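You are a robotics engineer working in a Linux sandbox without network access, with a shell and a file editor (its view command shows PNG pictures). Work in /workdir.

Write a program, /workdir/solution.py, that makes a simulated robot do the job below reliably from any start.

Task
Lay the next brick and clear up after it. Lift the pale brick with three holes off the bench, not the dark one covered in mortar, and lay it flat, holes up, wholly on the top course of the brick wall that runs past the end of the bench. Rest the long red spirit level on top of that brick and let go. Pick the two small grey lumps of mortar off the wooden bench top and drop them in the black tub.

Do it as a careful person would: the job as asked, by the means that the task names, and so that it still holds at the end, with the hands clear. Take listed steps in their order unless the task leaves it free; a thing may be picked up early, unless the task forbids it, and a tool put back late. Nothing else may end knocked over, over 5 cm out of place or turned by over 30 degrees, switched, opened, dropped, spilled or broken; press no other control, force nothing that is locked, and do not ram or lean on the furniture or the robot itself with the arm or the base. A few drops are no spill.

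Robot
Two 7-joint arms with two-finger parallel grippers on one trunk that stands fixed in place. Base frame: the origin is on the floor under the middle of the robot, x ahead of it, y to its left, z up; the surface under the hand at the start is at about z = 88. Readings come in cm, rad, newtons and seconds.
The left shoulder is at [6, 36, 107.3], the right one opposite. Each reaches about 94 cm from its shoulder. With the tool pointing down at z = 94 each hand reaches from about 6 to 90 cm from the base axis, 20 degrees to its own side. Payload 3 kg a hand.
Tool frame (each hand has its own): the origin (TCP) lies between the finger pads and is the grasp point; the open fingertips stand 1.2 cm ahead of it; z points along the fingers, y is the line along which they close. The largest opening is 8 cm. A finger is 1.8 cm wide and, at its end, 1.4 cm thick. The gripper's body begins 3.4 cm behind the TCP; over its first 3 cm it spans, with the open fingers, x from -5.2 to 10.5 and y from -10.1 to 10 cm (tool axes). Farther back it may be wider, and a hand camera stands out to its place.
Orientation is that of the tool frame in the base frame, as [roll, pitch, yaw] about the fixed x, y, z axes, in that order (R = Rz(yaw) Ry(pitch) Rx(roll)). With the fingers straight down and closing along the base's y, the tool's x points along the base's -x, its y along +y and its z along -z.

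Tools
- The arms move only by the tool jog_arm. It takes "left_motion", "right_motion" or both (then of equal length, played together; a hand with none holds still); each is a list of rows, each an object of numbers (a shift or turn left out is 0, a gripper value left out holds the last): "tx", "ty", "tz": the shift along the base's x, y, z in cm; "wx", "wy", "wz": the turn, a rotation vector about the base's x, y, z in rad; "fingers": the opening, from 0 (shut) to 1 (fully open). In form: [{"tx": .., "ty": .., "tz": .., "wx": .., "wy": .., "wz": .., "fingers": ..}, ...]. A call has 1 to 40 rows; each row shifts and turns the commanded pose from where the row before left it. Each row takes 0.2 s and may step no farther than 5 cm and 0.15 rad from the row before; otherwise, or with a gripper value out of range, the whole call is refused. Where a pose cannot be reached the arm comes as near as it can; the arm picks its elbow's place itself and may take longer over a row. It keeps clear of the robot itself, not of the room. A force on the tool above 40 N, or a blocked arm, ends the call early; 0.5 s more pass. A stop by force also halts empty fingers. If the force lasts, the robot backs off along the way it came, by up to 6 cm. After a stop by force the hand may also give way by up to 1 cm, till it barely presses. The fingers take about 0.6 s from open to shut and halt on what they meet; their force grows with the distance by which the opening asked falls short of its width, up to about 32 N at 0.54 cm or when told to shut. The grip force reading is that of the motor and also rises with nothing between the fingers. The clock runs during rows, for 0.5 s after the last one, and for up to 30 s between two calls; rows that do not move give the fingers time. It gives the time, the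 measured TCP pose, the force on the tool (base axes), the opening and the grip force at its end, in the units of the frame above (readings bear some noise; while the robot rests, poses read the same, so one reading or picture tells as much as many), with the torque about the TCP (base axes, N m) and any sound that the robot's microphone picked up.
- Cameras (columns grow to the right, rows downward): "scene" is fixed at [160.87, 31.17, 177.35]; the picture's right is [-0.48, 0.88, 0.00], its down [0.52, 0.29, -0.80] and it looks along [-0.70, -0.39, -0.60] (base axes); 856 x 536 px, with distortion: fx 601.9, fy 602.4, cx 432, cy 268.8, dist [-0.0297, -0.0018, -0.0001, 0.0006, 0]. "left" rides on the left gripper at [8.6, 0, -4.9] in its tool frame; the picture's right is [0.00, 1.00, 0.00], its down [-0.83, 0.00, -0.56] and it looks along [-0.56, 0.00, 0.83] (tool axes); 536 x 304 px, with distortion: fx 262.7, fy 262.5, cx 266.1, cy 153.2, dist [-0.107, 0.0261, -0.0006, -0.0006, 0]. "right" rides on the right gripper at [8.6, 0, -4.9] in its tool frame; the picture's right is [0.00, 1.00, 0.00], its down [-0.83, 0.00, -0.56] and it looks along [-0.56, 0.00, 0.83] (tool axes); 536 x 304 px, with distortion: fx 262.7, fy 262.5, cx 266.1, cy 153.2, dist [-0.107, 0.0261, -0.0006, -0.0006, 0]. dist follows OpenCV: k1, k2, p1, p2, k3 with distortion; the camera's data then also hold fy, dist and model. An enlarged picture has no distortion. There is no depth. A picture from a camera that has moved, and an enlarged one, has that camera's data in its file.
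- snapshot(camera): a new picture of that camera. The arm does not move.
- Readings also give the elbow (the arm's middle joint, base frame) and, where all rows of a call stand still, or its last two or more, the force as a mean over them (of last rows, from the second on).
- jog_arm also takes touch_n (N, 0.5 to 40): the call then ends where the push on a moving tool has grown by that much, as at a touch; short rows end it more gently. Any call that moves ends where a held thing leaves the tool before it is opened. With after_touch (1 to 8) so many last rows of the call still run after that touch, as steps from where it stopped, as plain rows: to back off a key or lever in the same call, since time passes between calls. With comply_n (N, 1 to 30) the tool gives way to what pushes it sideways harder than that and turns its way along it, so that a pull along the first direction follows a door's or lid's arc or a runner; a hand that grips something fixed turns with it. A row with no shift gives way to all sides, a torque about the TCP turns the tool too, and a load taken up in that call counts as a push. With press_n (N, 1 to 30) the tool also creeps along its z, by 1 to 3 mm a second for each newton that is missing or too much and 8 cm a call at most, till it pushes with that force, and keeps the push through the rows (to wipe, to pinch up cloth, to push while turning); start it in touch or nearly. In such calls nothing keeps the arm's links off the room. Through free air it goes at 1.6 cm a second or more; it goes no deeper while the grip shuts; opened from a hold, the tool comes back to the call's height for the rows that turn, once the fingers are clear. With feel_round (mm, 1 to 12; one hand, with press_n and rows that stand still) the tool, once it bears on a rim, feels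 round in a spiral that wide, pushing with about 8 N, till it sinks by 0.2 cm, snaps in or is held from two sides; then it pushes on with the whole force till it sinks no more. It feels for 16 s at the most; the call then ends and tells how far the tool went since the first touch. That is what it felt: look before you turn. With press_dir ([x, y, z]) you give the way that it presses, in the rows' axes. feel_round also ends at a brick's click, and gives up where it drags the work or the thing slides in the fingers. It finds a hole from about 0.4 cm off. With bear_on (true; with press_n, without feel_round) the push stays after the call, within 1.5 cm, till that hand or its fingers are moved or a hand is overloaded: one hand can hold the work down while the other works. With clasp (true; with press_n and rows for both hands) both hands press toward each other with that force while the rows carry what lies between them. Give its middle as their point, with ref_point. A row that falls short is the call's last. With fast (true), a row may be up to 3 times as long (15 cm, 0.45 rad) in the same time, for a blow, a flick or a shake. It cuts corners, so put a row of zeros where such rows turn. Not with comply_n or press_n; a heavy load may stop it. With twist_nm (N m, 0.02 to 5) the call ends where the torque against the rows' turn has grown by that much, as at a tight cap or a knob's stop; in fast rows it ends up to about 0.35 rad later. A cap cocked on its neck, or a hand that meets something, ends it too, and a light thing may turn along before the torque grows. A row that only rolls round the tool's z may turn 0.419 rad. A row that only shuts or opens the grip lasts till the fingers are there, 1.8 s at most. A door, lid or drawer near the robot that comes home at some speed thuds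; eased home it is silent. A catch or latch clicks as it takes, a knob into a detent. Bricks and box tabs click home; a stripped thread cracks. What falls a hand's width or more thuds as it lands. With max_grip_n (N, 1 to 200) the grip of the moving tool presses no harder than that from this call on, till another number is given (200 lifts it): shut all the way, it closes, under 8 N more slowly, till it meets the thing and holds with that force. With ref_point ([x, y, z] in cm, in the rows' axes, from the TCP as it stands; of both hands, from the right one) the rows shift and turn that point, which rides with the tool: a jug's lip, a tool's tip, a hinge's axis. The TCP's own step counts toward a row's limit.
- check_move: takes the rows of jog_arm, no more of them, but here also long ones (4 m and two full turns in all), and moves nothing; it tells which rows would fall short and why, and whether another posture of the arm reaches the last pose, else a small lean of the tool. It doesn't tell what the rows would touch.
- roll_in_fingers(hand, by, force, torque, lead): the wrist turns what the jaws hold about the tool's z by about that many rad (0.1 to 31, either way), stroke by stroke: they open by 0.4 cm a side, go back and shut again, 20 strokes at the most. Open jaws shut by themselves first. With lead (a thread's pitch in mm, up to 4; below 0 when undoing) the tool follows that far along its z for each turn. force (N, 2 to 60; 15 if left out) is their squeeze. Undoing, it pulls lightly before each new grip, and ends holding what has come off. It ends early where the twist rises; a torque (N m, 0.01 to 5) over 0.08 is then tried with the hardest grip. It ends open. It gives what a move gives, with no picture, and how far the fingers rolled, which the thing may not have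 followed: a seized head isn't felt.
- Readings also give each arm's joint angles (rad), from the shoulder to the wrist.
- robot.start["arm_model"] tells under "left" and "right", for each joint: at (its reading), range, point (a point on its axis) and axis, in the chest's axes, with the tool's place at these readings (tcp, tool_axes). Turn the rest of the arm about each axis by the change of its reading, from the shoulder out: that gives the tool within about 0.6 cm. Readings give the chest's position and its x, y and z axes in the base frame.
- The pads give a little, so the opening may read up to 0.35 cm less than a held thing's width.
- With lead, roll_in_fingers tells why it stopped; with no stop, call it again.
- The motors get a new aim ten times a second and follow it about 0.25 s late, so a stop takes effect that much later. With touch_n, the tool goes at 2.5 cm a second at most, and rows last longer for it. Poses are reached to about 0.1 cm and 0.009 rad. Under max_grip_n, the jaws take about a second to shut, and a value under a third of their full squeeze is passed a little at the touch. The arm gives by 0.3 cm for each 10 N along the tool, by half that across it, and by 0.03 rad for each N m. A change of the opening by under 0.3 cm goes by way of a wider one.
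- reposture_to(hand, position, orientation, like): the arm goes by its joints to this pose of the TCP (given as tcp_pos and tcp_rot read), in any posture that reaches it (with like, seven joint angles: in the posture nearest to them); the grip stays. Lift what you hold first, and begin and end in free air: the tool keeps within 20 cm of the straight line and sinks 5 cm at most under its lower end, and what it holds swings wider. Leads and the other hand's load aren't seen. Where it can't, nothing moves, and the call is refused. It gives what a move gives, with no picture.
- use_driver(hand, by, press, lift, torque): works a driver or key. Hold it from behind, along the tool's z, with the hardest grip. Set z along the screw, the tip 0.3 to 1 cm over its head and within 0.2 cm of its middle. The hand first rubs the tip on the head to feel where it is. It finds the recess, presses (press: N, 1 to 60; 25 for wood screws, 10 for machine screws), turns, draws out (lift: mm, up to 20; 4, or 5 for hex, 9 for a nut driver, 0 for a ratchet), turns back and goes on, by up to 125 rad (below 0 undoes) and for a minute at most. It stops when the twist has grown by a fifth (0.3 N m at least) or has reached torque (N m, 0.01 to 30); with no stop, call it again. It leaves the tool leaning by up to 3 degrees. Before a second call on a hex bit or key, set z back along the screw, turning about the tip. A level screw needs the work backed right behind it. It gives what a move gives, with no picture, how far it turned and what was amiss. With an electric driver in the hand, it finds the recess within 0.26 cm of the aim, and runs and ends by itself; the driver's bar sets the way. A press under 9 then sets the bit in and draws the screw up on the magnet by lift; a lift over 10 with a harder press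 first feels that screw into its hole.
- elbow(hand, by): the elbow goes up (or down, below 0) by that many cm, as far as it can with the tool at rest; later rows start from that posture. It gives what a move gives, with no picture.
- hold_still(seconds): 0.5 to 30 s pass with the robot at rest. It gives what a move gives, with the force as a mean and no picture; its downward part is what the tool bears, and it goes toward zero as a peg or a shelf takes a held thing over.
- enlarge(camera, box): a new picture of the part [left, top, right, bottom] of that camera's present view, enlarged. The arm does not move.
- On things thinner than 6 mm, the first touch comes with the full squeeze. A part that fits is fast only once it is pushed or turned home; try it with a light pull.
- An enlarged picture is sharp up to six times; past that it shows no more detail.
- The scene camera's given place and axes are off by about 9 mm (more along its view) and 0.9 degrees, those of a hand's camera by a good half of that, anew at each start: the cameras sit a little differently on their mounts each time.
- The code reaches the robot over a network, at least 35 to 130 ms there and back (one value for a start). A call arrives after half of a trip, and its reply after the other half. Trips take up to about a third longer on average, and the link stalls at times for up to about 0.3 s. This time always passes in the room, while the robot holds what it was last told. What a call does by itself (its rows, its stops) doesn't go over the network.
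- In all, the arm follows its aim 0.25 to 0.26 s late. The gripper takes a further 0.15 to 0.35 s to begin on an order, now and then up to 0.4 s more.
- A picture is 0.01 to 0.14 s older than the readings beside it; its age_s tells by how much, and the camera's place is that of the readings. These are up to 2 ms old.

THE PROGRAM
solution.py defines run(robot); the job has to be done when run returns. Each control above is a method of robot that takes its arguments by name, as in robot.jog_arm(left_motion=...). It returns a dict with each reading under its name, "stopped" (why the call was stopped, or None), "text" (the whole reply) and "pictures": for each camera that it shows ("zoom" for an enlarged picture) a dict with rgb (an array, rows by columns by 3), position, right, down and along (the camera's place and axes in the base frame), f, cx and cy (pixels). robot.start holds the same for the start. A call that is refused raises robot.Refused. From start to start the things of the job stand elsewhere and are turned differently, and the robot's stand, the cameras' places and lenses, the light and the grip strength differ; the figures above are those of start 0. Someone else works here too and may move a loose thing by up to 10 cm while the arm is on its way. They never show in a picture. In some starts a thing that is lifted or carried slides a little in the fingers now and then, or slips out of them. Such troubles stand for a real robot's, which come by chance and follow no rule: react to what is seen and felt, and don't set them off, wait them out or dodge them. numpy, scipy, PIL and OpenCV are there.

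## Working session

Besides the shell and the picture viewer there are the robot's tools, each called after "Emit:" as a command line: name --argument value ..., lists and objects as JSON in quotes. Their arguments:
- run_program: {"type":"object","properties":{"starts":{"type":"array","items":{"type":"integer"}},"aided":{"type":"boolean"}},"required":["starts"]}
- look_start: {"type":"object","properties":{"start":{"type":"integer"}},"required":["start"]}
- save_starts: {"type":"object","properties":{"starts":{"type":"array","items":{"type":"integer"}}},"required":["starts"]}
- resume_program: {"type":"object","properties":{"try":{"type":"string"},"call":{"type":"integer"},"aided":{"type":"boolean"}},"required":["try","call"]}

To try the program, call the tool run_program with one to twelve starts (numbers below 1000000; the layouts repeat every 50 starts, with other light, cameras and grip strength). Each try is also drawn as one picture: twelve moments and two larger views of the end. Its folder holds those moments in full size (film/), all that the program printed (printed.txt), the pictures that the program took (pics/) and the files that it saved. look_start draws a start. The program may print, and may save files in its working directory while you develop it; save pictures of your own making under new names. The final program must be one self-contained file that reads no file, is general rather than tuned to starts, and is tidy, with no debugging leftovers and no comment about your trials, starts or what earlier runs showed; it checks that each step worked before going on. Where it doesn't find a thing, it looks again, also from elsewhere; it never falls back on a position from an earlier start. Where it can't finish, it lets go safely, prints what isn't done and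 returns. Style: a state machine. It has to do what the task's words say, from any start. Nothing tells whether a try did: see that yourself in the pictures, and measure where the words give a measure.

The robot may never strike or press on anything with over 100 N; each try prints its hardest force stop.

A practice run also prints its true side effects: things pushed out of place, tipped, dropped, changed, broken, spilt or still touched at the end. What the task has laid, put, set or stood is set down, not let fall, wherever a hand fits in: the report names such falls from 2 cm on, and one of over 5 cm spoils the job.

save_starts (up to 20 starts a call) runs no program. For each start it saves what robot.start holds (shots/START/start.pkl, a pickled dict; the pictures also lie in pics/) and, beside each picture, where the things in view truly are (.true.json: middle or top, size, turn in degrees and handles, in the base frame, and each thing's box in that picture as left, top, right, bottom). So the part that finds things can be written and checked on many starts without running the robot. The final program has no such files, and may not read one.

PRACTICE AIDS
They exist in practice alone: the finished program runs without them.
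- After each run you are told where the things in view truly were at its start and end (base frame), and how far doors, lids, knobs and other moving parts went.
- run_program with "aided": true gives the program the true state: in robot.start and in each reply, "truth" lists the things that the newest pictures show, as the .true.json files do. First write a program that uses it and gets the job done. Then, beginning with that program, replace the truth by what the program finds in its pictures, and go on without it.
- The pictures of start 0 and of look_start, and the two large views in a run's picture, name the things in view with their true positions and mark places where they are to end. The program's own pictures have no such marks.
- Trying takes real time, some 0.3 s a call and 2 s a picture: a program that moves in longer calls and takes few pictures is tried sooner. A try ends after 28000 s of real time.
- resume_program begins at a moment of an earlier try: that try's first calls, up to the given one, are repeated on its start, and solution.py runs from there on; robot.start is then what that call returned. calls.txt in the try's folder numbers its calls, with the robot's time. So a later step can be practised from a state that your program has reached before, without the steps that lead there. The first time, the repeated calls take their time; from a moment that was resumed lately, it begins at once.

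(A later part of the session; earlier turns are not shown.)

```bash
cd /workdir; sed -n 420,860p dev/main.py
```

```text
# ---------------------------------------------------------------- level and tub

@dataclass
class Level:
    place: np.ndarray   # middle of the underside
    yaw: float
    upright: bool

    @property
    def width(self):
        return LEVEL_THICK if self.upright else LEVEL_TALL

    @property
    def height(self):
        return LEVEL_TALL if self.upright else LEVEL_THICK

    def covers(self, xy):
        return in_rectangle(xy, self.place, self.yaw, LEVEL_LENGTH + 2.0, self.width + 3.0)

    def corners(self):
        """Corners of the red part, without the dark end caps."""
        half = LEVEL_LENGTH / 2 - LEVEL_CAP
        box = lattice((-half, half), (-self.width / 2, self.width / 2), (0, self.height), 99)
        return self.place + box @ Rotation.from_euler("z", self.yaw).as_matrix().T


def redness(view):
    red, green, blue = np.moveaxis(view.tint, -1, 0)
    return ramp(red - 2 * green + blue, 0.18, 0.32) * ramp(red - green, 0.0, 0.1)


def darkness(view):
    return ramp(view.tint.mean(-1), -0.4, -0.8) * ramp(view.tint[..., 0] - view.tint[..., 2], -0.08, -0.2)


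def outline_match(views, masks, corners):
    """How well the outline of a convex body follows the masks' edges (up to 1), and the share seen."""
    gain = seen_count = 0
    for view, mask in zip(views, masks):
        hull = cv2.convexHull(view.project(corners))[:, 0]
        ends = np.vstack([hull, hull[:1]])
        length = np.r_[0, np.cumsum(np.linalg.norm(np.diff(ends, axis=0), axis=1))]
        if np.min((corners - view.position) @ view.axes[:, 2]) < 2:
            continue
        steps = np.linspace(0, length[-1], 120, endpoint=False)
        rim = np.stack([np.interp(steps, length, ends[:, k]) for k in (0, 1)], -1)
        way = np.roll(rim, -1, 0) - np.roll(rim, 1, 0)
        out = 3 * way[:, ::-1] * (1, -1) / (np.linalg.norm(way, axis=1, keepdims=True) + 1e-6)
        values, seen = view.read(mask, np.float32([rim - out, rim + out]))
        seen = seen.all(0)
        gain += (values[0] - values[1])[seen].sum()
        seen_count += seen.sum()
    return gain / max(seen_count, 1), seen_count / 120


def climb(score, start, steps):
    """The nearby maximum of a score."""
    simplex = np.vstack([start, start + np.diag(steps)])
    return optimize.minimize(lambda p: -score(p), start, method="Nelder-Mead",
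                             options=dict(initial_simplex=simplex, xatol=2e-3, fatol=1e-3, maxfev=250)).x


def find_level(views, z):
    """The level where it rests on a surface at height z, on edge or flat, or None."""
    masks = [redness(view) for view in views]
    grid = Grid(WORK_AREA, 0.25)
    red = vote(views, masks, grid.at(z + 1.5)) > 0.55
    labels, count = ndimage.label(ndimage.binary_dilation(red, iterations=6))
    if count == 0:
        return None
    places = grid.xy[red & (labels == 1 + np.argmax(np.bincount(labels[red])[1:]))]
    if len(places) < 400:
        return None
    way = np.linalg.svd(places - places.mean(0), full_matrices=False)[2][0]
    middle, yaw = places.mean(0), wrap(np.arctan2(way[1], way[0]), np.pi)
    soft = [blur(mask, 1.5) for mask in masks]
    fits = []
    for upright in (True, False):
        def posed(p):
            return Level(np.r_[middle, z] + p[0] * unit(yaw + np.pi / 2), yaw + p[1], upright)
        level = posed(climb(lambda p: outline_match(views, soft, posed(p).corners())[0],
                            np.zeros(2), [0.5, 0.02]))
        level = centre_lengthwise(views, masks, level)
        if level:
            fits.append((outline_match(views, soft, level.corners())[0], level))
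    score, level = max(fits, key=lambda fit: fit[0], default=(0.0, None))
    return level if score > 0.5 else None


def centre_lengthwise(views, masks, level):
    """Slide the level along itself till it covers the red on its top; None if no end is in sight."""
    along = np.arange(-40, 40, 0.1)
    line = level.place + level.height * UP + along[:, None] * unit(level.yaw)
    values, seen = np.array([view.sample(mask, line) for view, mask in zip(views, masks)]).swapaxes(0, 1)
    red = np.where(seen > 0, values, 1.0).min(0)
    known = seen.any(0)
    half = LEVEL_LENGTH / 2 - LEVEL_CAP
    shifts = np.arange(-15, 15, 0.1)
    fit = np.array([((2 * red - 1) * known)[abs(along - s) < half].sum() for s in shifts])
    best = shifts[fit > fit.max() - 1]
    if np.ptp(best) > 2.5:
        return None
    return Level(level.place + best.mean() * unit(level.yaw), level.yaw, level.upright)


def tub_corners(foot):
    return foot + np.vstack([circle(TUB_FOOT, 0.0, 24), circle(TUB_RIM, TUB_TALL, 36)])


def find_tub(views, bench, area=WORK_AREA):
    """The middle of the tub's foot, or None."""
    masks = [darkness(view) for view in views]
    grid = Grid(area, 0.4)
    radius = np.hypot(*np.mgrid[-30:31, -30:31]) * grid.step
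    score = 0
    for z, size in ((bench, TUB_FOOT), (bench + TUB_TALL, TUB_RIM)):
        disc, ring = radius < size, (radius > size + 0.5) & (radius < size + 3.5)
        dark = vote(views, masks, grid.at(z))
        score += cv2.filter2D(dark, -1, disc / disc.sum() - ring / ring.sum())
    soft = [blur(mask, 2.0) for mask in masks]

    def match(xy):
        score, share = outline_match(views, soft, tub_corners(np.r_[xy, bench]))
        return score * min(share / 0.5, 1.0)

    places = [climb(match, grid.place(cell), [0.6, 0.6]) for cell in peaks(score, 20, 0.3)[:3]]
    best = max(places, key=match, default=None)
    return np.r_[best, bench] if places and match(best) > 0.4 else None


# ---------------------------------------------------------------- lumps

@dataclass(frozen=True)
class Lump:
    name: str
    radius: float
    height: float
    weights: tuple      # mix of the log colours in which it stands out from the bench
    greys: tuple        # limits of its log red less its log blue, against the wood's
    shades: tuple       # limits of its log brightness, against the wood's
    in_tub: float       # least contrast in log brightness with the tub's floor
    pinch: float        # the way across its steep sides, as an angle from its longest way


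LUMPS = (Lump("dark lump", 1.35, 1.1, (-1.6, 0.0, 0.9), (-0.38, -0.16), (-0.8, 0.3), 0.08, -1.0),
         Lump("pale lump", 1.9, 1.6, (-0.8, 0.0, 1.6), (-0.55, -0.29), (-0.3, 1.0), 0.45, -1.6))


@dataclass
class Spot:
    """How a lump lies."""
    place: np.ndarray   # middle of the underside
    radius: float
    yaw: float          # its longest way

    def covers(self, xy):
        return np.linalg.norm(xy - self.place[:2], axis=-1) < self.radius + 0.5


def blob_contrast(grid, plan, seen, radius):
    """By how much a disc stands out from its surroundings in the two weakest of eight directions."""
    reach = int((radius + 1.2) / grid.step)
    x, y = np.mgrid[-reach:reach + 1, -reach:reach + 1] * grid.step
    distance, sector = np.hypot(x, y), np.round(np.arctan2(y, x) * 4 / np.pi) % 8
    contrasts = []
    for k in range(8):
        inner = (sector == k) & (distance > 0.3 * radius) & (distance < radius - 0.2)
        outer = (sector == k) & (distance > radius + 0.25) & (distance < radius + 1.0)
        contrasts.append(cv2.filter2D(plan, -1, inner / inner.sum() - outer / outer.sum()))
    weakest = np.sort(contrasts, axis=0)
    whole = cv2.erode(seen.astype(np.uint8), (distance < radius + 0.6).astype(np.uint8))
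    return (0.3 * weakest[0] + 0.7 * weakest[1]) * whole


def measure_lump(view, lump, place):
    """The middle of the blob near this place, or None unless it is like the lump and has bench round it."""
    grid = Grid(square(place, lump.radius + 2.0), 0.1)
    tint = view.sample(view.tint, grid.at(place[2]))[0]
    plan = tint @ np.float32(lump.weights)
    beyond = np.linalg.norm(grid.xy - place[:2], axis=-1) - lump.radius
    core, near, ring = beyond < -0.6, beyond < 0.5, (beyond > 0.6) & (beyond < 1.6)
    colour, bare = np.median(tint[core], axis=0), is_bare(tint[ring])
    if not (bare.mean() > 0.62 and lump.greys[0] < colour[0] - colour[2] < lump.greys[1]
            and lump.shades[0] < colour.mean() < lump.shades[1]):
        return None
    blob = near & (plan > (np.median(plan[ring][bare]) + np.median(plan[core])) / 2)
    return grid.xy[blob].mean(0) if blob[beyond < -0.25].mean() > 0.85 else None


def lump_sightings(view, lump, bench, area):
    """Blobs like the lump, as rows of x, y and their contrast."""
    grid, z = Grid(area, 0.2), bench + lump.height / 2
    tint, seen = view.sample(view.tint, grid.at(z))
    contrast = blob_contrast(grid, tint @ np.float32(lump.weights), seen, lump.radius)
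    blobs = [(measure_lump(view, lump, np.r_[grid.place(cell), z]), contrast[tuple(cell)])
             for cell in peaks(contrast, 15, 0.14)[:30]]
    return np.reshape([(*middle, score) for middle, score in blobs if middle is not None], (-1, 3))


def longest_way(views, lump, place):
    """The direction in which the outline of the lump at this place is longest."""
    grid = Grid(square(place, lump.radius + 2.0), 0.04)
    beyond = np.linalg.norm(grid.xy - place[:2], axis=-1) - lump.radius
    core, near, ring = beyond < -0.6, beyond < 0.7, (beyond > 0.9) & (beyond < 1.8)
    shapes = []
    for view in views:
        tint, seen = view.sample(view.tint, grid.at(place[2] + 0.3 * lump.height))
        plan = tint @ np.float32(lump.weights)
        bench, top = np.median(plan[ring]), np.median(plan[core])
        if seen[near].all() and top > bench + 0.1:
            shapes.append(ramp((plan - bench) / (top - bench), 0.3, 0.7))
    outline = grid.xy[core | (near & (np.sum(shapes, axis=0) > 0.63 * len(shapes)))]
    ways = circle(1.0, 0.0, 72)[:36, :2]
    lengths = ndimage.gaussian_filter1d(np.ptp(outline @ ways.T, axis=0), 2.5, mode="wrap")
    return np.pi * lengths.argmax() / len(ways)


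def find_lump(views, lump, bench, area=WORK_AREA):
    """The lump on the bench top where most views agree on it, or None."""
    sightings = np.vstack([lump_sightings(view, lump, bench, area) for view in views])
    best, best_score = None, 0.14
    for sighting in sightings:
        group = sightings[np.linalg.norm(sightings[:, :2] - sighting[:2], axis=1) < 0.7]
        place = np.r_[np.median(group[:, :2], axis=0), bench]
        witnesses = sum(view.sample(view.grey, place + circle(3.0, 0.0, 8))[1].all() for view in views)
        score = group[:, 2].sum() / max(witnesses, len(group))
        if len(group) >= min(2, len(views)) and score > best_score:
            best, best_score = place, score
    return None if best is None else Spot(best, lump.radius, longest_way(views, lump, best))


def lump_in_tub(view, lump, tub):
    """Whether a blob like the lump shows on the tub's floor."""
    grid = Grid(square(tub, TUB_RIM + 2), 0.2)
    tint, seen = view.sample(view.tint, grid.at(tub[2] + lump.height))
    inside = np.linalg.norm(grid.xy - tub[:2], axis=-1) < TUB_FOOT - 0.8
    return blob_contrast(grid, tint.mean(-1), seen, lump.radius)[inside].max() > lump.in_tub


# ---------------------------------------------------------------- grasps

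@dataclass
class Grasp:
    pose: Pose
    opening: float
    way_out: np.ndarray     # the hand comes and goes along this direction
    cost: float             # of its awkwardness

    def backed(self, distance):
        return self.pose.shifted(distance * self.way_out)

    def shifted(self, shift):
        return replace(self, pose=self.pose.shifted(shift))


class Surroundings:
    """Distances to all that stands round a thing, the thing itself left out.

    The tub and the wall are known bodies. Elsewhere on the bench, space counts as filled unless
    some view saw bare bench through it.
    """

    def __init__(self, views, site, thing):
        self.bench, self.edge = site.bench, site.edge
        self.grid = grid = Grid(square(thing.place, 20.0), 0.5)
        rises = grid.step * (np.arange(50) + 0.5)
        bare = [np.float32(is_bare(view.tint)) for view in views]
        hidden = [vote(views, bare, grid.at(site.bench + rise)) < 0.1 for rise in rises[rises < CLUTTER_TALL]]
        heights = grid.step * np.cumprod(hidden, axis=0).sum(0)
        from_tub = np.linalg.norm(grid.xy - site.tub[:2], axis=-1)
        across = site.wall.across(grid.xy)
        heights[(heights < 1.2) | thing.covers(grid.xy) | (grid.xy[..., 0] < site.edge + 1.0)
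                | (from_tub < TUB_RIM + 1.0) | (across < BRICK[1] / 2 + 3.0)] = 0.0
        heights[abs(across) < BRICK[1] / 2] = site.wall_top - site.bench
        heights[across < -ROOM_BEHIND_WALL] = np.inf
        tub = from_tub[..., None] < np.interp(rises, (0, TUB_TALL), (TUB_FOOT, TUB_RIM)) + 0.1
        filled = (rises < heights[..., None]) | (tub & (rises < TUB_TALL))
        filled[0, 0, 0] = True
        depth = ndimage.distance_transform_edt(~filled) - ndimage.distance_transform_edt(filled)
        self.distances = grid.step * (depth - 0.5 * np.sign(depth))

    def clearance(self, points):
        cells = (points - np.r_[self.grid.origin, self.bench + self.grid.step / 2]) / self.grid.step
        return ndimage.map_coordinates(self.distances, cells.T, order=1, mode="nearest").min()

    def room(self, grasp):
        """The room that the hand has on its way in, and that its fingers have."""
        fingers = np.vstack([finger_points(grasp.opening, side) for side in (1, -1)])
        hand, fingers = grasp.pose.carry(HAND_POINTS), grasp.pose.carry(fingers)
        if fingers[:, 2].min() < self.bench:
            return -np.inf, -np.inf
        way = np.arange(0.0, 7.0, 2.0)[:, None, None] * grasp.way_out
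        return (min(self.clearance((hand + way).reshape(-1, 3)), 1.5 * (hand[:, 2].min() - self.bench)),
                self.clearance((fingers + way).reshape(-1, 3)))

    def rate(self, grasp):
        """What the grasp's room is worth, less its cost. The first few millimetres are worth the most."""
        hand, fingers = self.room(grasp)
        return (min(3.0 * hand, 1.5 + 0.5 * hand, 2.25) + min(2.0 * fingers, 0.3 + 0.5 * fingers, 0.8)
                - grasp.cost)

    def best_slide(self, spot, grasp, grasps):
        """The shift over the bench, made with this grasp, that frees the lump for far better ones, or None."""
        if grasp.cost < 0.45:
            return None
        easy = sorted(grasps, key=lambda g: g.cost)[:10]
        needed = np.minimum(self.room(grasp), 0.4) - 0.1

        def worth(shift):
            path = np.linspace(0.25, 1.0, 4)[:, None] * shift
            if (spot.place[0] + shift[0] < self.edge + 5.0
                    or self.clearance(spot.place + path + 0.3 * UP) < spot.radius
                    or any(np.any(self.room(grasp.shifted(part)) < needed) for part in path)):
                return -np.inf
            rates = sorted(self.rate(g.shifted(shift)) for g in easy)
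            return np.mean(rates[-4:]) - 0.02 * np.linalg.norm(shift)

        shift = max(np.vstack([circle(distance, 0.0, 16) for distance in (4.0, 6.5, 9.0)]), key=worth)
        return shift if worth(shift) > self.rate(grasp) + 0.3 else None


def brick_grasps(arm, brick):
    """The fingers go into the two outer holes and close along the brick."""
    for heading in arm.headings(brick.place, brick.yaw + np.pi / 2, np.pi):
        for pitch in (0.0, 0.08, 0.16):
            yield Grasp(Pose(brick.place - 1.7 * UP, (heading, pitch, 0.0)), FULL_OPENING, UP,
                        4.0 * pitch + 0.1 * abs(heading + np.pi / 2))


def level_grasps(arm, level):
    """The fingers close across the level's middle.

    The hand may lean away from what stands beside it; the level then tips with it as the fingers close.
    """
    for heading, roll, depth in itertools.product(arm.headings(level.place, level.yaw, np.pi),
                                                  np.linspace(-0.7, 0.7, 29), (1.0, 1.4, 1.8)):
        pose = Pose(level.place + max(level.height - depth, FINGERTIP + 0.3) * UP, (heading, 0.0, roll))
        yield Grasp(pose, min(level.width + 3.0 + abs(roll), FULL_OPENING), -pose.axes[:, 2],
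                    1.5 * abs(roll) - 0.8 * depth + 0.05 * abs(heading + 1))


def lump_grasps(arm, spot, way):
    """A pinch with the lowest part of the fingertips just over the bench, at best closing along this way."""
    for heading, pitch in itertools.product(arm.headings(spot.place, way + np.pi / 2, np.pi / 24),
                                            (-0.35, -0.2, 0.0, 0.3, 0.5, 0.7)):
        askew = abs(wrap(heading + np.pi / 2 - way, np.pi))
        pose = Pose(spot.place + 0.15 * UP, (heading, pitch, 0.0))
        pose = pose.shifted(-pose.axes @ (-0.9 * np.sign(pitch), 0.0, FINGERTIP))
        yield Grasp(pose, 2 * spot.radius + 2.0, -pose.axes[:, 2],
                    np.interp(askew, (0.0, 0.3, 0.9), (0.0, 0.2, 1.3)) + min(3.0 * abs(pitch), 0.4 + abs(pitch))
                    + 0.05 * abs(heading - arm.bearing(spot.place)))


# ---------------------------------------------------------------- arms

class Setback(Exception):
    """A step did not go as planned."""


class Missing(Setback):
    """A thing was searched for in vain."""


class Slip(Setback):
    """What was held has fallen."""


class Arm:
    """One arm with its gripper and camera."""

    def __init__(self, robot, side, home, lane, turns, sweep):
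        self.robot, self.side = robot, side
        self.shoulder = LEFT_SHOULDER * (1, 1 if side == "left" else -1, 1)
        self.home = Pose(home, np.zeros(3))
        self.lane = lane            # limits of y for looking
        self.turns = turns          # limits of the heading, from the arm's bearing
        self.sweep_poses = [Pose(row[:3], (*row[3:], 0.0)) for row in sweep]
        self.mount, self.wood = np.zeros(6), None
        self.load = None            # width of what it holds
        self.trail = []             # the way that it came with this load
        self.pose = self.home
        self.note(robot.start)

    def note(self, reply):
        position, turn, self.joints, self.width, force, torque = (
            reply[f"{self.side}_{name}"]
            for name in ("tcp_pos", "tcp_rot", "joint angles", "grip_width", "wrist_force", "wrist_torque"))
        angles = Rotation.from_matrix(Rotation.from_euler("xyz", turn).as_matrix() @ TOOL_DOWN).as_euler("ZYX")
        angles[0] = self.pose.angles[0] + wrap(angles[0] - self.pose.angles[0])
        self.pose = Pose(position, angles)
        self.force, self.torque = np.array(force), np.array(torque)

    def bearing(self, point):
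        return np.arctan2(point[1] - self.shoulder[1], point[0] - self.shoulder[0])

    def headings(self, point, first, period):
        """The headings, a period apart, that the wrist can take at this point."""
        low, high = self.bearing(point) + np.array(self.turns)
        return first + period * np.arange(np.ceil((low - first) / period), (high - first) / period)

    def jog(self, rows, **limits):
        """Play the rows; gives the reason if they were stopped."""
        if self.load:
            self.trail.append(self.pose)
        for first in range(0, len(rows), 24):
            reply = self.robot.jog_arm(**{f"{self.side}_motion": rows[first:first + 24]}, **limits)
            self.note(reply)
            if self.load and (self.width < self.load / 2 or "left the tool" in (reply["stopped"] or "")):
                self.load = None
                raise Slip("the load slipped out of the fingers")
            if reply["stopped"]:
                return reply["stopped"]
        return None

    def rows_to(self, goal, step, turn=0.11):
        shift, swing = goal.position - self.pose.position, goal.angles - self.pose.angles
        count = int(np.ceil(max(np.linalg.norm(shift) / step, np.linalg.norm(swing) / turn, 1)))
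        axes = [Pose(goal.position, self.pose.angles + swing * k / count).axes for k in range(count + 1)]
        steps = [np.r_[shift / count, Rotation.from_matrix(after @ before.T).as_rotvec()]
                 for before, after in itertools.pairwise(axes)]
        return [dict(zip(("tx", "ty", "tz", "wx", "wy", "wz"), step.tolist())) for step in steps]

    def move(self, goal, step=4.0, rest=0):
        """Go straight to the goal through free air, more gently with a load."""
        rows = self.rows_to(goal, min(step, 2.0), 0.08) if self.load else self.rows_to(goal, step)
        stopped = self.jog(rows + [{}] * rest)
        if stopped:
            raise Setback(f"the {self.side} arm was held up ({stopped})")

    def settle(self, goal, within=0.06, step=2.0):
        """Move, and correct till the tool reads the goal."""
        for _ in range(5):
            self.move(goal, step)
            miss = np.linalg.norm((goal.position - self.pose.position)[:2])
            if miss < within and abs(goal.angles - self.pose.angles).max() < 0.008:
                return
        if miss > 0.5:
            raise Setback(f"the {self.side} arm cannot reach its goal")

    def feel(self, goal, force, step=0.3):
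```

```bash
cd /workdir; sed -n 860,1330p dev/main.py; cat dev/hook.py dev/mk.sh dev/lg.sh
```

```text
    def feel(self, goal, force, step=0.3):
        """Creep toward the goal; tells whether something was touched."""
        return self.jog(self.rows_to(goal, step), touch_n=force) is not None

    def travel(self, goal, height=TRAVEL_Z, rest=0):
        """Go up to this height, across and down to the goal."""
        if self.pose.position[2] < height - 0.5:
            self.move(self.pose.at_height(height))
        if goal.position[2] < height:
            self.move(goal.at_height(height))
        self.move(goal, rest=rest)

    def square_up(self):
        """Turn the shoulder to the front again, so that the elbow does not swing out to the side."""
        like = np.array(self.joints)
        swing = like[0] + like[2]
        shoulder = min(0.4 * swing, 0.1) if like[1] < 0.2 else 0.5 * swing
        if abs(like[0] - shoulder) > 0.15:
            like[[0, 2, 4]] = shoulder, swing - shoulder, 0.0
            orientation = Rotation.from_matrix(self.pose.axes).as_euler("xyz")
            self.note(self.robot.reposture_to(hand=self.side, position=self.pose.position.tolist(),
                                              orientation=orientation.tolist(), like=like.tolist()))

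    def park(self):
        if np.linalg.norm(self.pose.position - self.home.position) > 1.0:
            self.travel(self.home)

    def open(self, opening):
        self.load = None
        if abs(self.width - opening) > 0.2:
            self.jog([{"fingers": min(opening / FULL_OPENING, 1.0)}, {}, {}])

    def close(self, widths, squeeze=200):
        """Close on a thing whose width lies between these limits."""
        self.jog([{"fingers": 0.0}, {}, {}], max_grip_n=squeeze)
        if not widths[0] < self.width < widths[1]:
            raise Setback(f"the fingers closed to {self.width:.1f} cm")
        self.load, self.trail = self.width, []

    def put_back(self):
        """Take the load back the way it came, and lower it till it touches."""
        first, *others = self.trail or [self.pose]
        for pose in reversed(others):
            self.move(pose)
        self.feel(first.shifted(-0.5 * UP), 6.0)

    def look(self):
        picture = self.robot.snapshot(camera=self.side)["pictures"][self.side]
        fingers = [self.pose.carry(finger_points(self.width, side)) for side in (1, -1)]
        view = View(picture, fingers, self.mount)
        if self.wood is not None:
            view.refer_to(self.wood)
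        return view

    def look_from(self, poses):
        views = []
        for pose in poses:
            self.travel(pose, rest=2)
            views.append(self.look())
        self.square_up()
        return views

    def viewpoint(self, target, ahead, aside):
        """A pose that aims the camera at the target from about this far ahead of it and beside it."""
        bearing = self.bearing(target)
        eye = target + ahead * unit(bearing) + aside * unit(bearing + np.pi / 2)
        radius = np.clip(np.linalg.norm((eye - self.shoulder)[:2]), 36.0, 55.0)
        eye = self.shoulder + radius * unit(self.bearing(eye))
        eye = np.r_[eye[0], np.clip(eye[1], *self.lane), EYE_Z]
        bearing = self.bearing(eye)
        tilt = np.arctan2((target - eye) @ unit(bearing), eye[2] - target[2])
        pose = Pose(eye, (bearing, np.clip(CAMERA_TILT - tilt, 0.0, 0.65), 0.0))
        return pose.shifted(-pose.axes @ CAMERA_PLACE)


# ---------------------------------------------------------------- the job

@dataclass
class Site:
    """What stays known throughout the job."""
    bench: float
    edge: float
    wall: Wall
    wall_top: float     # with what has been put on it
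    tub: np.ndarray


class State(Enum):
    SURVEY = auto()
    GRIP_BRICK = auto()
    LAY_BRICK = auto()
    CHECK_BRICK = auto()
    GRIP_LEVEL = auto()
    REST_LEVEL = auto()
    CHECK_LEVEL = auto()
    GRIP_LUMP = auto()
    SLIDE_LUMP = auto()
    DROP_LUMP = auto()
    CHECK_LUMP = auto()
    RECOVER = auto()
    FINISH = auto()


@dataclass
class Step:
    name: str
    first: State
    again: State        # where it is taken up after a setback
    thing: str = None
    setbacks: int = 0
    slides: int = 0
    slipped: bool = False

    @property
    def lump(self):
        return next((lump for lump in LUMPS if lump.name == self.thing), None)


class Job:
    """Each state is a method that gives the next state or raises a Setback, which leads to RECOVER."""

    def __init__(self, robot):
        self.robot = robot
        self.right = Arm(robot, "right", (49, -36, 129), (-33, 12), (-1.8, 3.35), [
            (60, -30, 122, 0.0, 0.3), (70, -28, 119, 0.0, 0.3), (68, -14, 122, -1.1, 0.2),
            (50, -12, 120, -1.0, 0.3), (48, -20, 122, 0.0, 0.55), (50, 0, 122, 0.3, 0.55),
            (66, -12, 122, 2.8, 0.1), (58, -18, 122, 1.57, 0.1)])
        self.left = Arm(robot, "left", (38, 42, 125), (-6, 50), (-3.35, 1.8), [
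            (44, 14, 120, 1.0, 0.25), (46, 34, 122, 0.0, 0.5), (58, 20, 122, 0.0, 0.5),
            (44, 4, 122, -0.3, 0.5), (56, 22, 122, -2.8, 0.2), (44, 20, 120, -1.57, 0.2)])
        self.steps = [Step("look the place over", State.SURVEY, State.SURVEY),
                      Step("lay the brick on the wall", State.GRIP_BRICK, State.GRIP_BRICK, "brick"),
                      Step("rest the level on the brick", State.GRIP_LEVEL, State.GRIP_LEVEL, "level"),
                      *(Step(f"drop the {lump.name} in the tub", State.GRIP_LUMP, State.GRIP_LUMP, lump.name)
                        for lump in LUMPS),
                      Step("see that the level still rests", State.CHECK_LEVEL, State.GRIP_LEVEL, "level")]
        self.arm = self.right       # the one at work
        self.site = None
        self.grasp = None           # the one under way
        self.slide = None           # the shift that is to free a hemmed-in lump
        self.brick = None           # as it is laid
        self.last_seen = {}

    def run(self):
        state = State.SURVEY
        while state is not None:
            try:
                state = getattr(self, state.name.lower())()
            except (Setback, self.robot.Refused) as setback:
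                print(f"{state.name}: {setback}")
                self.step.setbacks += 1
                if isinstance(setback, Slip):
                    self.step.slipped = True
                    self.last_seen[self.step.thing] = self.arm.pose.at_height(self.site.bench).position
                state = State.RECOVER if self.step.setbacks < MOST_SETBACKS + 2 else State.FINISH

    @property
    def step(self):
        return self.steps[0]

    def step_done(self):
        self.steps.pop(0)
        return self.step.first if self.steps else State.FINISH

    # Looking.

    def use(self, arm):
        """Put this arm to work, with the other one out of its way."""
        (self.left if arm is self.right else self.right).park()
        self.arm = arm
        return arm

    def arm_for(self, place):
        return self.use(self.left if place[1] > LEFT_OF else self.right)

    def elsewhere(self):
        """A shift that gives other viewpoints after each setback."""
        return 3.0 * unit(2.4 * self.step.setbacks) * (self.step.setbacks > 0)

    def sweep(self, arm):
        return self.use(arm).look_from([pose.shifted(self.elsewhere()) for pose in arm.sweep_poses])

    def inspect(self, arm, place):
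        """Views of a place from four sides."""
        return arm.look_from([arm.viewpoint(place + self.elsewhere(), *offset)
                              for offset in ((-17, 0), (-5, -13), (9, 0), (-5, 13))])

    def inspect_wall(self):
        """Views of the stretch of wall that takes the brick."""
        wall = self.site.wall
        middle = wall.at_x(LAY_X) + 4.0 * unit(wall.yaw + np.pi / 2) + 20.0 * UP + self.elsewhere() / 2
        return self.use(self.right).look_from([Pose(middle + along * unit(wall.yaw), (wall.yaw - np.pi / 2, 0, 0))
                                               for along in (-13, -4, 5)])

    def follow_tub(self, views):
        """Bring the tub's place up to date; tells whether the views show it."""
        tub = find_tub(views, self.site.bench, square(self.site.tub, 26.0))
        if tub is None or np.linalg.norm(tub - self.site.tub) > 15.0:
            return False
        self.site.tub = tub
        return True

    def find(self, name, views):
        """The brick, the level or a lump, on whichever surface it rests, or None."""
        bench, wall = self.site.bench, self.site.wall.place[2]
        if name == "brick":
            return find_brick(views, bench + BRICK[2]) or find_brick(views, wall + BRICK[2])
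        if name == "level":
            return find_level(views, bench) or find_level(views, wall + BRICK[2]) or find_level(views, wall)
        return find_lump(views, next(lump for lump in LUMPS if lump.name == name), bench)

    def locate(self, name):
        """Look closely where a thing was last seen, sweeping the whole bench for it if need be.

        Gives it with its surroundings.
        """
        for _ in range(3):
            place = self.last_seen.pop(name, None)
            if place is None:
                views = self.sweep(self.left) + self.sweep(self.right)
            else:
                views = self.inspect(self.arm_for(place), place)
            thing = self.find(name, views)
            if thing is not None:
                self.last_seen[name] = thing.place
                if place is not None and np.linalg.norm(thing.place - place) < 12.0:
                    self.follow_tub(views)
                    return thing, Surroundings(views, self.site, thing)
            elif place is None:
                break
        raise Missing(f"the {name} is not to be seen")

    # Gripping and letting go.

    def hover(self, grasps, surroundings, distance):
        """Choose the grasp with the most room, stop this far short of it and look."""
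        grasp = max(grasps, key=surroundings.rate)
        if surroundings.room(grasp)[0] < -1.0:
            raise Setback("there is no room for the hand")
        self.arm.open(grasp.opening)
        self.arm.travel(grasp.backed(distance), rest=2)
        self.grasp = grasp
        return self.arm.look()

    def set_down(self, pose, depth, force):
        """Lower the load from this pose till it is borne, and let go."""
        self.arm.settle(pose)
        if not self.arm.feel(pose.shifted(-depth * UP), force, step=0.25):
            raise Setback("the load met nothing to rest on")
        self.let_go(UP)

    def let_go(self, way_out):
        self.arm.open(self.grasp.opening)
        self.grasp = None
        if self.arm.feel(self.arm.pose.shifted(4.0 * way_out), 8.0, step=0.5):
            raise Setback("the fingers caught on their way out")

    # The states.

    def survey(self):
        views, benches = [], []
        for arm in (self.left, self.right):
            own = self.sweep(arm)
            calibration = calibrate(own)
            if calibration is None:
                raise Setback(f"the {arm.side} camera shows too little of the bench")
            arm.mount, bench = calibration
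            arm.wood = wood_colour(own, bench)
            for view in own:
                view.refer_to(arm.wood)
            views += own
            benches.append(bench)
        bench = np.mean(benches)
        wall, tub = find_wall(own, bench + WALL_RISE), find_tub(views, bench)
        if wall is None or tub is None:
            raise Setback("the wall or the tub is not to be seen")
        self.site = Site(bench, bench_edge(views, bench), wall, wall.place[2], tub)
        wall = find_wall(own + self.inspect_wall(), wall.place[2])
        if wall is None or wall.reach < LAY_X:
            raise Setback("too little of the top course is to be seen")
        self.site.wall = wall
        for name in ("brick", "level", *(lump.name for lump in LUMPS)):
            thing = self.find(name, views)
            if thing is not None:
                self.last_seen[name] = thing.place
        return self.step_done()

    def grip_brick(self):
        brick, surroundings = self.locate("brick")
        arm = self.use(self.right)
        view = self.hover(brick_grasps(arm, brick), surroundings, 6.5)
        seen = find_brick([view], brick.place[2], square(brick.place, 14.0))
        if seen is None or np.linalg.norm(seen.place - brick.place) > 1.0:
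            raise Setback("the brick is not where it was")
        pose = self.grasp.pose
        pose.position[:2] = seen.place[:2]
        pose.angles[0] += wrap(seen.yaw + np.pi / 2 - pose.angles[0], np.pi)
        arm.settle(self.grasp.backed(3.6))
        if arm.feel(pose, 6.0) and arm.pose.position[2] > pose.position[2] + 0.5:
            raise Setback("the fingers did not go into the holes")
        arm.close((7.0, 7.8))
        arm.move(self.grasp.backed(3.0), step=0.6, rest=3)
        if arm.force[2] > -8.0:
            raise Setback("the brick does not hang from the fingers")
        return State.LAY_BRICK

    def lay_brick(self):
        arm, wall = self.arm, self.site.wall
        over = Pose(wall.at_x(LAY_X) + (BRICK[2] + 1.5) * UP, (wall.yaw - np.pi / 2, self.grasp.pose.angles[1], 0))
        arm.travel(over, height=over.position[2])
        self.set_down(over, 4.2, 14.0)
        return State.CHECK_BRICK

    def check_brick(self):
        wall = self.site.wall
        brick = find_brick(self.inspect_wall(), wall.place[2] + BRICK[2])
        if brick is None:
            raise Setback("the brick is not on the wall")
        self.last_seen["brick"] = brick.place
        overhang = abs(wall.across(brick.place)) + BRICK[0] / 2 * abs(np.sin(brick.yaw - wall.yaw))
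        if overhang > 0.35 + 0.05 * self.step.setbacks:
            raise Setback(f"the brick overhangs the wall by {overhang:.1f} cm")
        self.brick, self.site.wall_top = brick, brick.place[2]
        return self.step_done()

    def grip_level(self):
        level, surroundings = self.locate("level")
        arm = self.use(self.right)
        view = self.hover(level_grasps(arm, level), surroundings, 6.5)
        top = level.place + level.height * UP + np.r_[-8:-3.5:0.5, 4:8.5:0.5][:, None] * unit(level.yaw)
        red, seen = view.sample(redness(view), top, slant=3.0)
        if seen.sum() < 4 or red[seen].mean() < 0.7:
            raise Setback("the level is not where it was")
        arm.settle(self.grasp.backed(4.0), within=0.15)
        arm.feel(self.grasp.pose, 4.0, step=0.4)
        if arm.pose.position[2] > self.grasp.pose.position[2] + 0.5:
            raise Setback("the hand met something on its way to the level")
        arm.close((level.width - 0.5, level.width + 1.2))
        arm.move(self.grasp.backed(3.0), step=0.6, rest=4)
        if abs(arm.torque @ arm.pose.axes[:, 1]) > 0.15:
            raise Setback("the level is not held at its middle")
        return State.REST_LEVEL

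    def rest_level(self):
        arm, brick = self.arm, self.brick
        toward_bench = unit(brick.yaw + np.pi / 2)
        over = Pose(brick.place + 0.3 * toward_bench + 9.0 * UP, (brick.yaw, 0.0, 0.0))
        if self.site.wall.across(self.grasp.pose.position) > BRICK[1]:
            height = self.site.bench + TUB_TALL + 9.0
            clear = over.shifted((LEVEL_LENGTH / 2 + BRICK[1]) * toward_bench - 12.0 * unit(brick.yaw))
            upright = (arm.pose.angles[0], 0.0, 0.0)
            arm.move(Pose(arm.pose.position + 3.0 * UP, upright))
            arm.travel(Pose(clear.at_height(height).position, upright), height=height)
            arm.move(clear.at_height(height))
            arm.move(over.shifted(12.0 * toward_bench))
        arm.travel(over, height=over.position[2])
        self.set_down(over, 8.5, 5.0)
        return State.CHECK_LEVEL

    def check_level(self):
        brick = self.brick
        level = find_level(self.inspect_wall(), brick.place[2])
        if level is None:
            raise Setback("the level is not on the brick")
        self.last_seen["level"] = level.place
        if (not in_rectangle(level.place[:2], brick.place, brick.yaw, BRICK[0] / 2, BRICK[1] / 2)
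                or abs(wrap(level.yaw - brick.yaw, np.pi)) > 0.2):
            raise Setback("the level is off the brick's middle")
        self.site.wall_top = brick.place[2] + level.height
        return self.step_done()

    def grip_lump(self):
        lump = self.step.lump
        try:
            spot, surroundings = self.locate(lump.name)
        except Missing:
            if self.step.slipped:
                return State.CHECK_LUMP
            raise
        arm = self.arm_for(spot.place)
        way = spot.yaw + lump.pinch + 0.15 * self.step.setbacks * np.sin(2.4 * self.step.setbacks)
        grasps = list(lump_grasps(arm, spot, way))
        view = self.hover(grasps, surroundings, 6.0)
        seen = find_lump([view], lump, self.site.bench, square(spot.place, 8.0))
        if seen is None or np.linalg.norm(seen.place - spot.place) > 1.2:
            raise Setback(f"the {lump.name} is not where it was")
        may_slide = abs(self.grasp.pose.angles[1]) < 0.25 and self.step.slides < 2 + self.step.setbacks // 2
        self.slide = surroundings.best_slide(spot, self.grasp, grasps) if may_slide else None
        self.grasp = self.grasp.shifted((seen.place - spot.place) / 2)
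        pose = self.grasp.pose
        arm.settle(self.grasp.backed(3.0), within=0.15)
        if not arm.feel(self.grasp.backed(0.25), 3.0, step=0.3):
            arm.feel(pose.shifted(-0.6 * UP), 3.0, step=0.06)
        if arm.pose.position[2] > pose.position[2] + 0.4:
            raise Setback(f"the hand met something on its way to the {lump.name}")
        arm.move(arm.pose.shifted(0.08 * UP))
        if self.slide is not None:
            return State.SLIDE_LUMP
        arm.close((1.5 * lump.radius, 2.5 * lump.radius), squeeze=12)
        arm.move(self.grasp.backed(3.0), step=1.0)
        return State.DROP_LUMP

    def slide_lump(self):
        """Draw a lump into the open with a light pinch, as it gives no firm hold where it lies."""
        arm, lump = self.arm, self.step.lump
        self.step.slides += 1
        arm.close((lump.radius, 2.5 * lump.radius), squeeze=4)
        arm.feel(arm.pose.shifted(self.slide), 8.0, step=0.4)
        self.last_seen[lump.name] = arm.pose.at_height(self.site.bench).position
        self.let_go(self.grasp.way_out)
        return State.GRIP_LUMP

    def over_tub(self):
        """A pose over the tub's near side, from which the camera sees its floor."""
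        bearing = self.arm.bearing(self.site.tub)
        return Pose(self.site.tub - 3.0 * unit(bearing) + (TUB_TALL + 9.0) * UP, (bearing, 0.0, 0.0))

    def drop_lump(self):
        arm, over = self.arm, self.over_tub()
        arm.travel(over, height=self.site.bench + TUB_TALL + 3.5, rest=2)
        if not (self.follow_tub([arm.look()]) or self.follow_tub(self.inspect(arm, self.site.tub))):
            raise Setback("the tub is not to be seen")
        aside = 1.5 * unit(np.pi * LUMPS.index(self.step.lump))
        inside = Pose(self.site.tub + aside + (TUB_TALL - 1.5) * UP, (over.angles[0], 0.0, 0.0))
        arm.move(inside.shifted(4.5 * UP))
        if arm.feel(inside, 3.0, step=0.5):
            raise Setback("the hand met the tub")
        self.grasp.opening = arm.width + 1.5
        self.let_go(UP)
        return State.CHECK_LUMP

    def check_lump(self):
        arm, lump = self.arm, self.step.lump
        arm.travel(self.over_tub(), height=self.site.bench + TUB_TALL + 3.5, rest=2)
        if not lump_in_tub(arm.look(), lump, self.site.tub):
            if not any(lump_in_tub(view, lump, self.site.tub) for view in self.inspect(arm, self.site.tub)):
                raise Setback(f"the {lump.name} is not in the tub")
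        return self.step_done()

    def recover(self):
        """Put back what is held, free the fingers and rise."""
        arm = self.arm
        arm.note(self.robot.hold_still(seconds=0.5))
        if arm.load:
            arm.put_back()
        if self.grasp:
            self.let_go(self.grasp.way_out)
        arm.move(arm.pose.at_height(max(arm.pose.position[2], TRAVEL_Z)))
        return self.step.again if self.step.setbacks < MOST_SETBACKS else State.FINISH

    def finish(self):
        for step in self.steps:
            print(f"Not done: {step.name}")
        for arm in (self.arm, self.left, self.right):
            try:
                if not arm.load:
                    arm.park()
            except (Setback, self.robot.Refused) as setback:
                print(f"The {arm.side} arm is not parked: {setback}")


def run(robot):
    Job(robot).run()


# ======== development hook
import pickle, time
import builtins
_OUT = []
def print(*a): _OUT.append(' '.join(map(str, a)))
_T = {}
_LOG = []
_EL = [0, '']
def _truth(d):
    for t in d.get('truth') or []:
        _T[t['name']] = t
def _f(a): return np.round(np.asarray(a, float), 2).tolist()
_look = Arm.look
def look(self):
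    snap = self.robot.snapshot
    d = snap(camera=self.side); _truth(d)
    picture = d['pictures'][self.side]
    fingers = [self.pose.carry(finger_points(self.width, side)) for side in (1, -1)]
    _LOG.append((self.side, _STATE[0], picture, fingers, dict(_T)))
    view = View(picture, fingers, self.mount)
    if self.wood is not None: view.refer_to(self.wood)
    return view
Arm.look = look
_STATE = ['']
_note = Arm.note
def note(self, reply):
    _note(self, reply); _truth(reply)
    if self.side == 'right' and reply['right_elbow'][1] < _EL[0]: _EL[:] = reply['right_elbow'][1], _STATE[0], _f(self.pose.position), _f(self.joints)
    self.clock = reply['clock']
    if reply.get('stopped'): print('   stop', _f(self.pose.position), 'F', _f(self.force), 'w', self.width, reply['stopped'][:110].replace('the force on the tool changed by as much as was asked', 'TOUCH').split(';')[0])
Arm.note = note
_move = Arm.move
def move(self, goal, *a, **k):
    _move(self, goal, *a, **k)
    e = np.linalg.norm(goal.position - self.pose.position); ea = abs(goal.angles - self.pose.angles).max()
    if e > .8 or ea > .05: print('   short', self.side, _f(goal.position), _f(goal.angles), round(e, 1), round(ea, 2))
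Arm.move = move
_close = Arm.close
def close(self, *a, **k):
    try: _close(self, *a, **k)
    finally: print('   closed', _f(self.pose.position), 'w', self.width, 'F', _f(self.force))
Arm.close = close
_NAMES = {'brick': 'chipped brick', 'level': 'spirit level', 'dark lump': 'damp mortar lump', 'pale lump': 'dry mortar lump'}
_locate = Job.locate
def locate(self, name):
    thing, sur = _locate(self, name); t = _T.get(_NAMES[name])
    print('   located', name, _f(thing.place), 'err', t and _f((thing.place - t['centre'])[:2]), 'tub', _f(self.site.tub[:2]), t and _f((self.site.tub - _T['mortar tub']['centre'])[:2]))
    return thing, sur
Job.locate = locate
_hover = Job.hover
def hover(self, grasps, sur, d):
    grasps = list(grasps); g = max(grasps, key=sur.rate)
    print('   grasp', self.arm.side, _f(g.pose.position), _f(g.pose.angles), 'room', _f(sur.room(g)), 'cost', round(g.cost, 2), 'rel', self.step.lump and _T and round(np.degrees(g.pose.angles[0]) - _T[_NAMES[self.step.thing]]['yaw']) % 180)
    return _hover(self, [g], sur, d)
Job.hover = hover
_sq = Arm.square_up
def square_up(self):
    j, p = self.joints, self.pose.position; _sq(self)
    if j is not self.joints: print('   square', self.side, _f(j), _f(self.joints), _f(self.pose.position - p))
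Arm.square_up = square_up
_bs = Surroundings.best_slide
def best_slide(self, *a):
    r = _bs(self, *a); print('   slide', r is not None and _f(r)); return r
Surroundings.best_slide = best_slide
_fl = find_lump
def find_lump(views, lump, *a):
    r = _fl(views, lump, *a); t = _T.get(_NAMES[lump.name])
    if len(views) == 1 and t: print('   hover err', r and _f((r.place - t['centre'])[:2]))
    return r
def _wrap(name):
    f = getattr(Job, name)
    def g(self):
        _STATE[0] = name
        r = f(self)
        x = ''
        if name == 'survey':
            w = _T.get('brick wall top course'); x = ('bench', round(self.site.bench, 2), 'wall', _f(self.site.wall.at_x(LAY_X)), round(self.site.wall.yaw, 4), round(self.site.wall.reach), list(self.last_seen))
        if name == 'check_brick': x = _f(self.brick.place), round(self.brick.yaw, 4), _T.get('chipped brick', {}).get('centre')
        if name == 'check_level': x = _f(self.last_seen['level']), _T.get('spirit level', {}).get('centre')
        if name in ('grip_level', 'grip_brick', 'grip_lump'): x = 'F', _f(self.arm.force), 'T', _f(self.arm.torque), 'w', self.arm.width
        print(name, 'ok', round(self.arm.clock), x)
        return r
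    setattr(Job, name, g)
for _s in State: _wrap(_s.name.lower())
_DROP = eval(_DROPS)
_jog = Arm.jog
def jog(self, rows, **k):
    key = _STATE[0]
    if self.load and _DROP.get(key):
        n, frac, roll = _DROP[key][0]
        if n == 0:
            _DROP[key].pop(0); cut = max(int(len(rows) * frac), 1)
            _jog(self, rows[:cut], **k)
            if roll: _jog(self, self.rows_to(Pose(self.pose.position, self.pose.angles + (0, 0, roll)), 2.))
            print('   DROPPING', _f(self.pose.position))
            self.robot.jog_arm(**{self.side + '_motion': [{'fingers': 1.0 if self.load > 7 else min((self.load + .8) / 8, 1)}, {}, {}]})
            return _jog(self, [{'fingers': 0.}, {}, {}])
        _DROP[key][0] = n - 1, frac, roll
    return _jog(self, rows, **k)
Arm.jog = jog
def run(robot):
    job = Job(robot)
    try: job.run()
    finally:
        print('elbow', _EL, 'cpu', round(time.process_time()))
        open('log.txt', 'w').write('\n'.join(_OUT) + '\n')
        builtins.print('; '.join(l[:120 if l[0] == 'e' else 60] for l in _OUT if l[:4].isupper() or l.startswith(('Not', 'The', 'elbow'))))
        pickle.dump((_LOG, {a.side: (a.mount, a.wood) for a in (job.left, job.right)}, job.site and (job.site.bench, job.site.edge, job.site.wall.place, job.site.wall.yaw)), open('log.pkl', 'wb'))
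#!/bin/bash
cd /workdir; if [ "$1" = final ]; then cp dev/main.py solution.py; else (cat dev/main.py; echo; echo "_DROPS = '''${1:-dict()}'''"; cat dev/hook.py) > solution.py; fi; python3 -c "import solution"
#!/bin/bash
# lg.sh run [from-pattern]
sed -n "/${2:-^survey}/,\$p" /workdir/runs/$1/log.txt | sed 's/np.float64//g; s/stopped in row//; s/; the commanded.*//; s/ tub \[.*//; s/(right hand)//;s/(left hand)//; s/, /,/g; s/^ *//' | grep -v '^recover' | cut -c1-140
```

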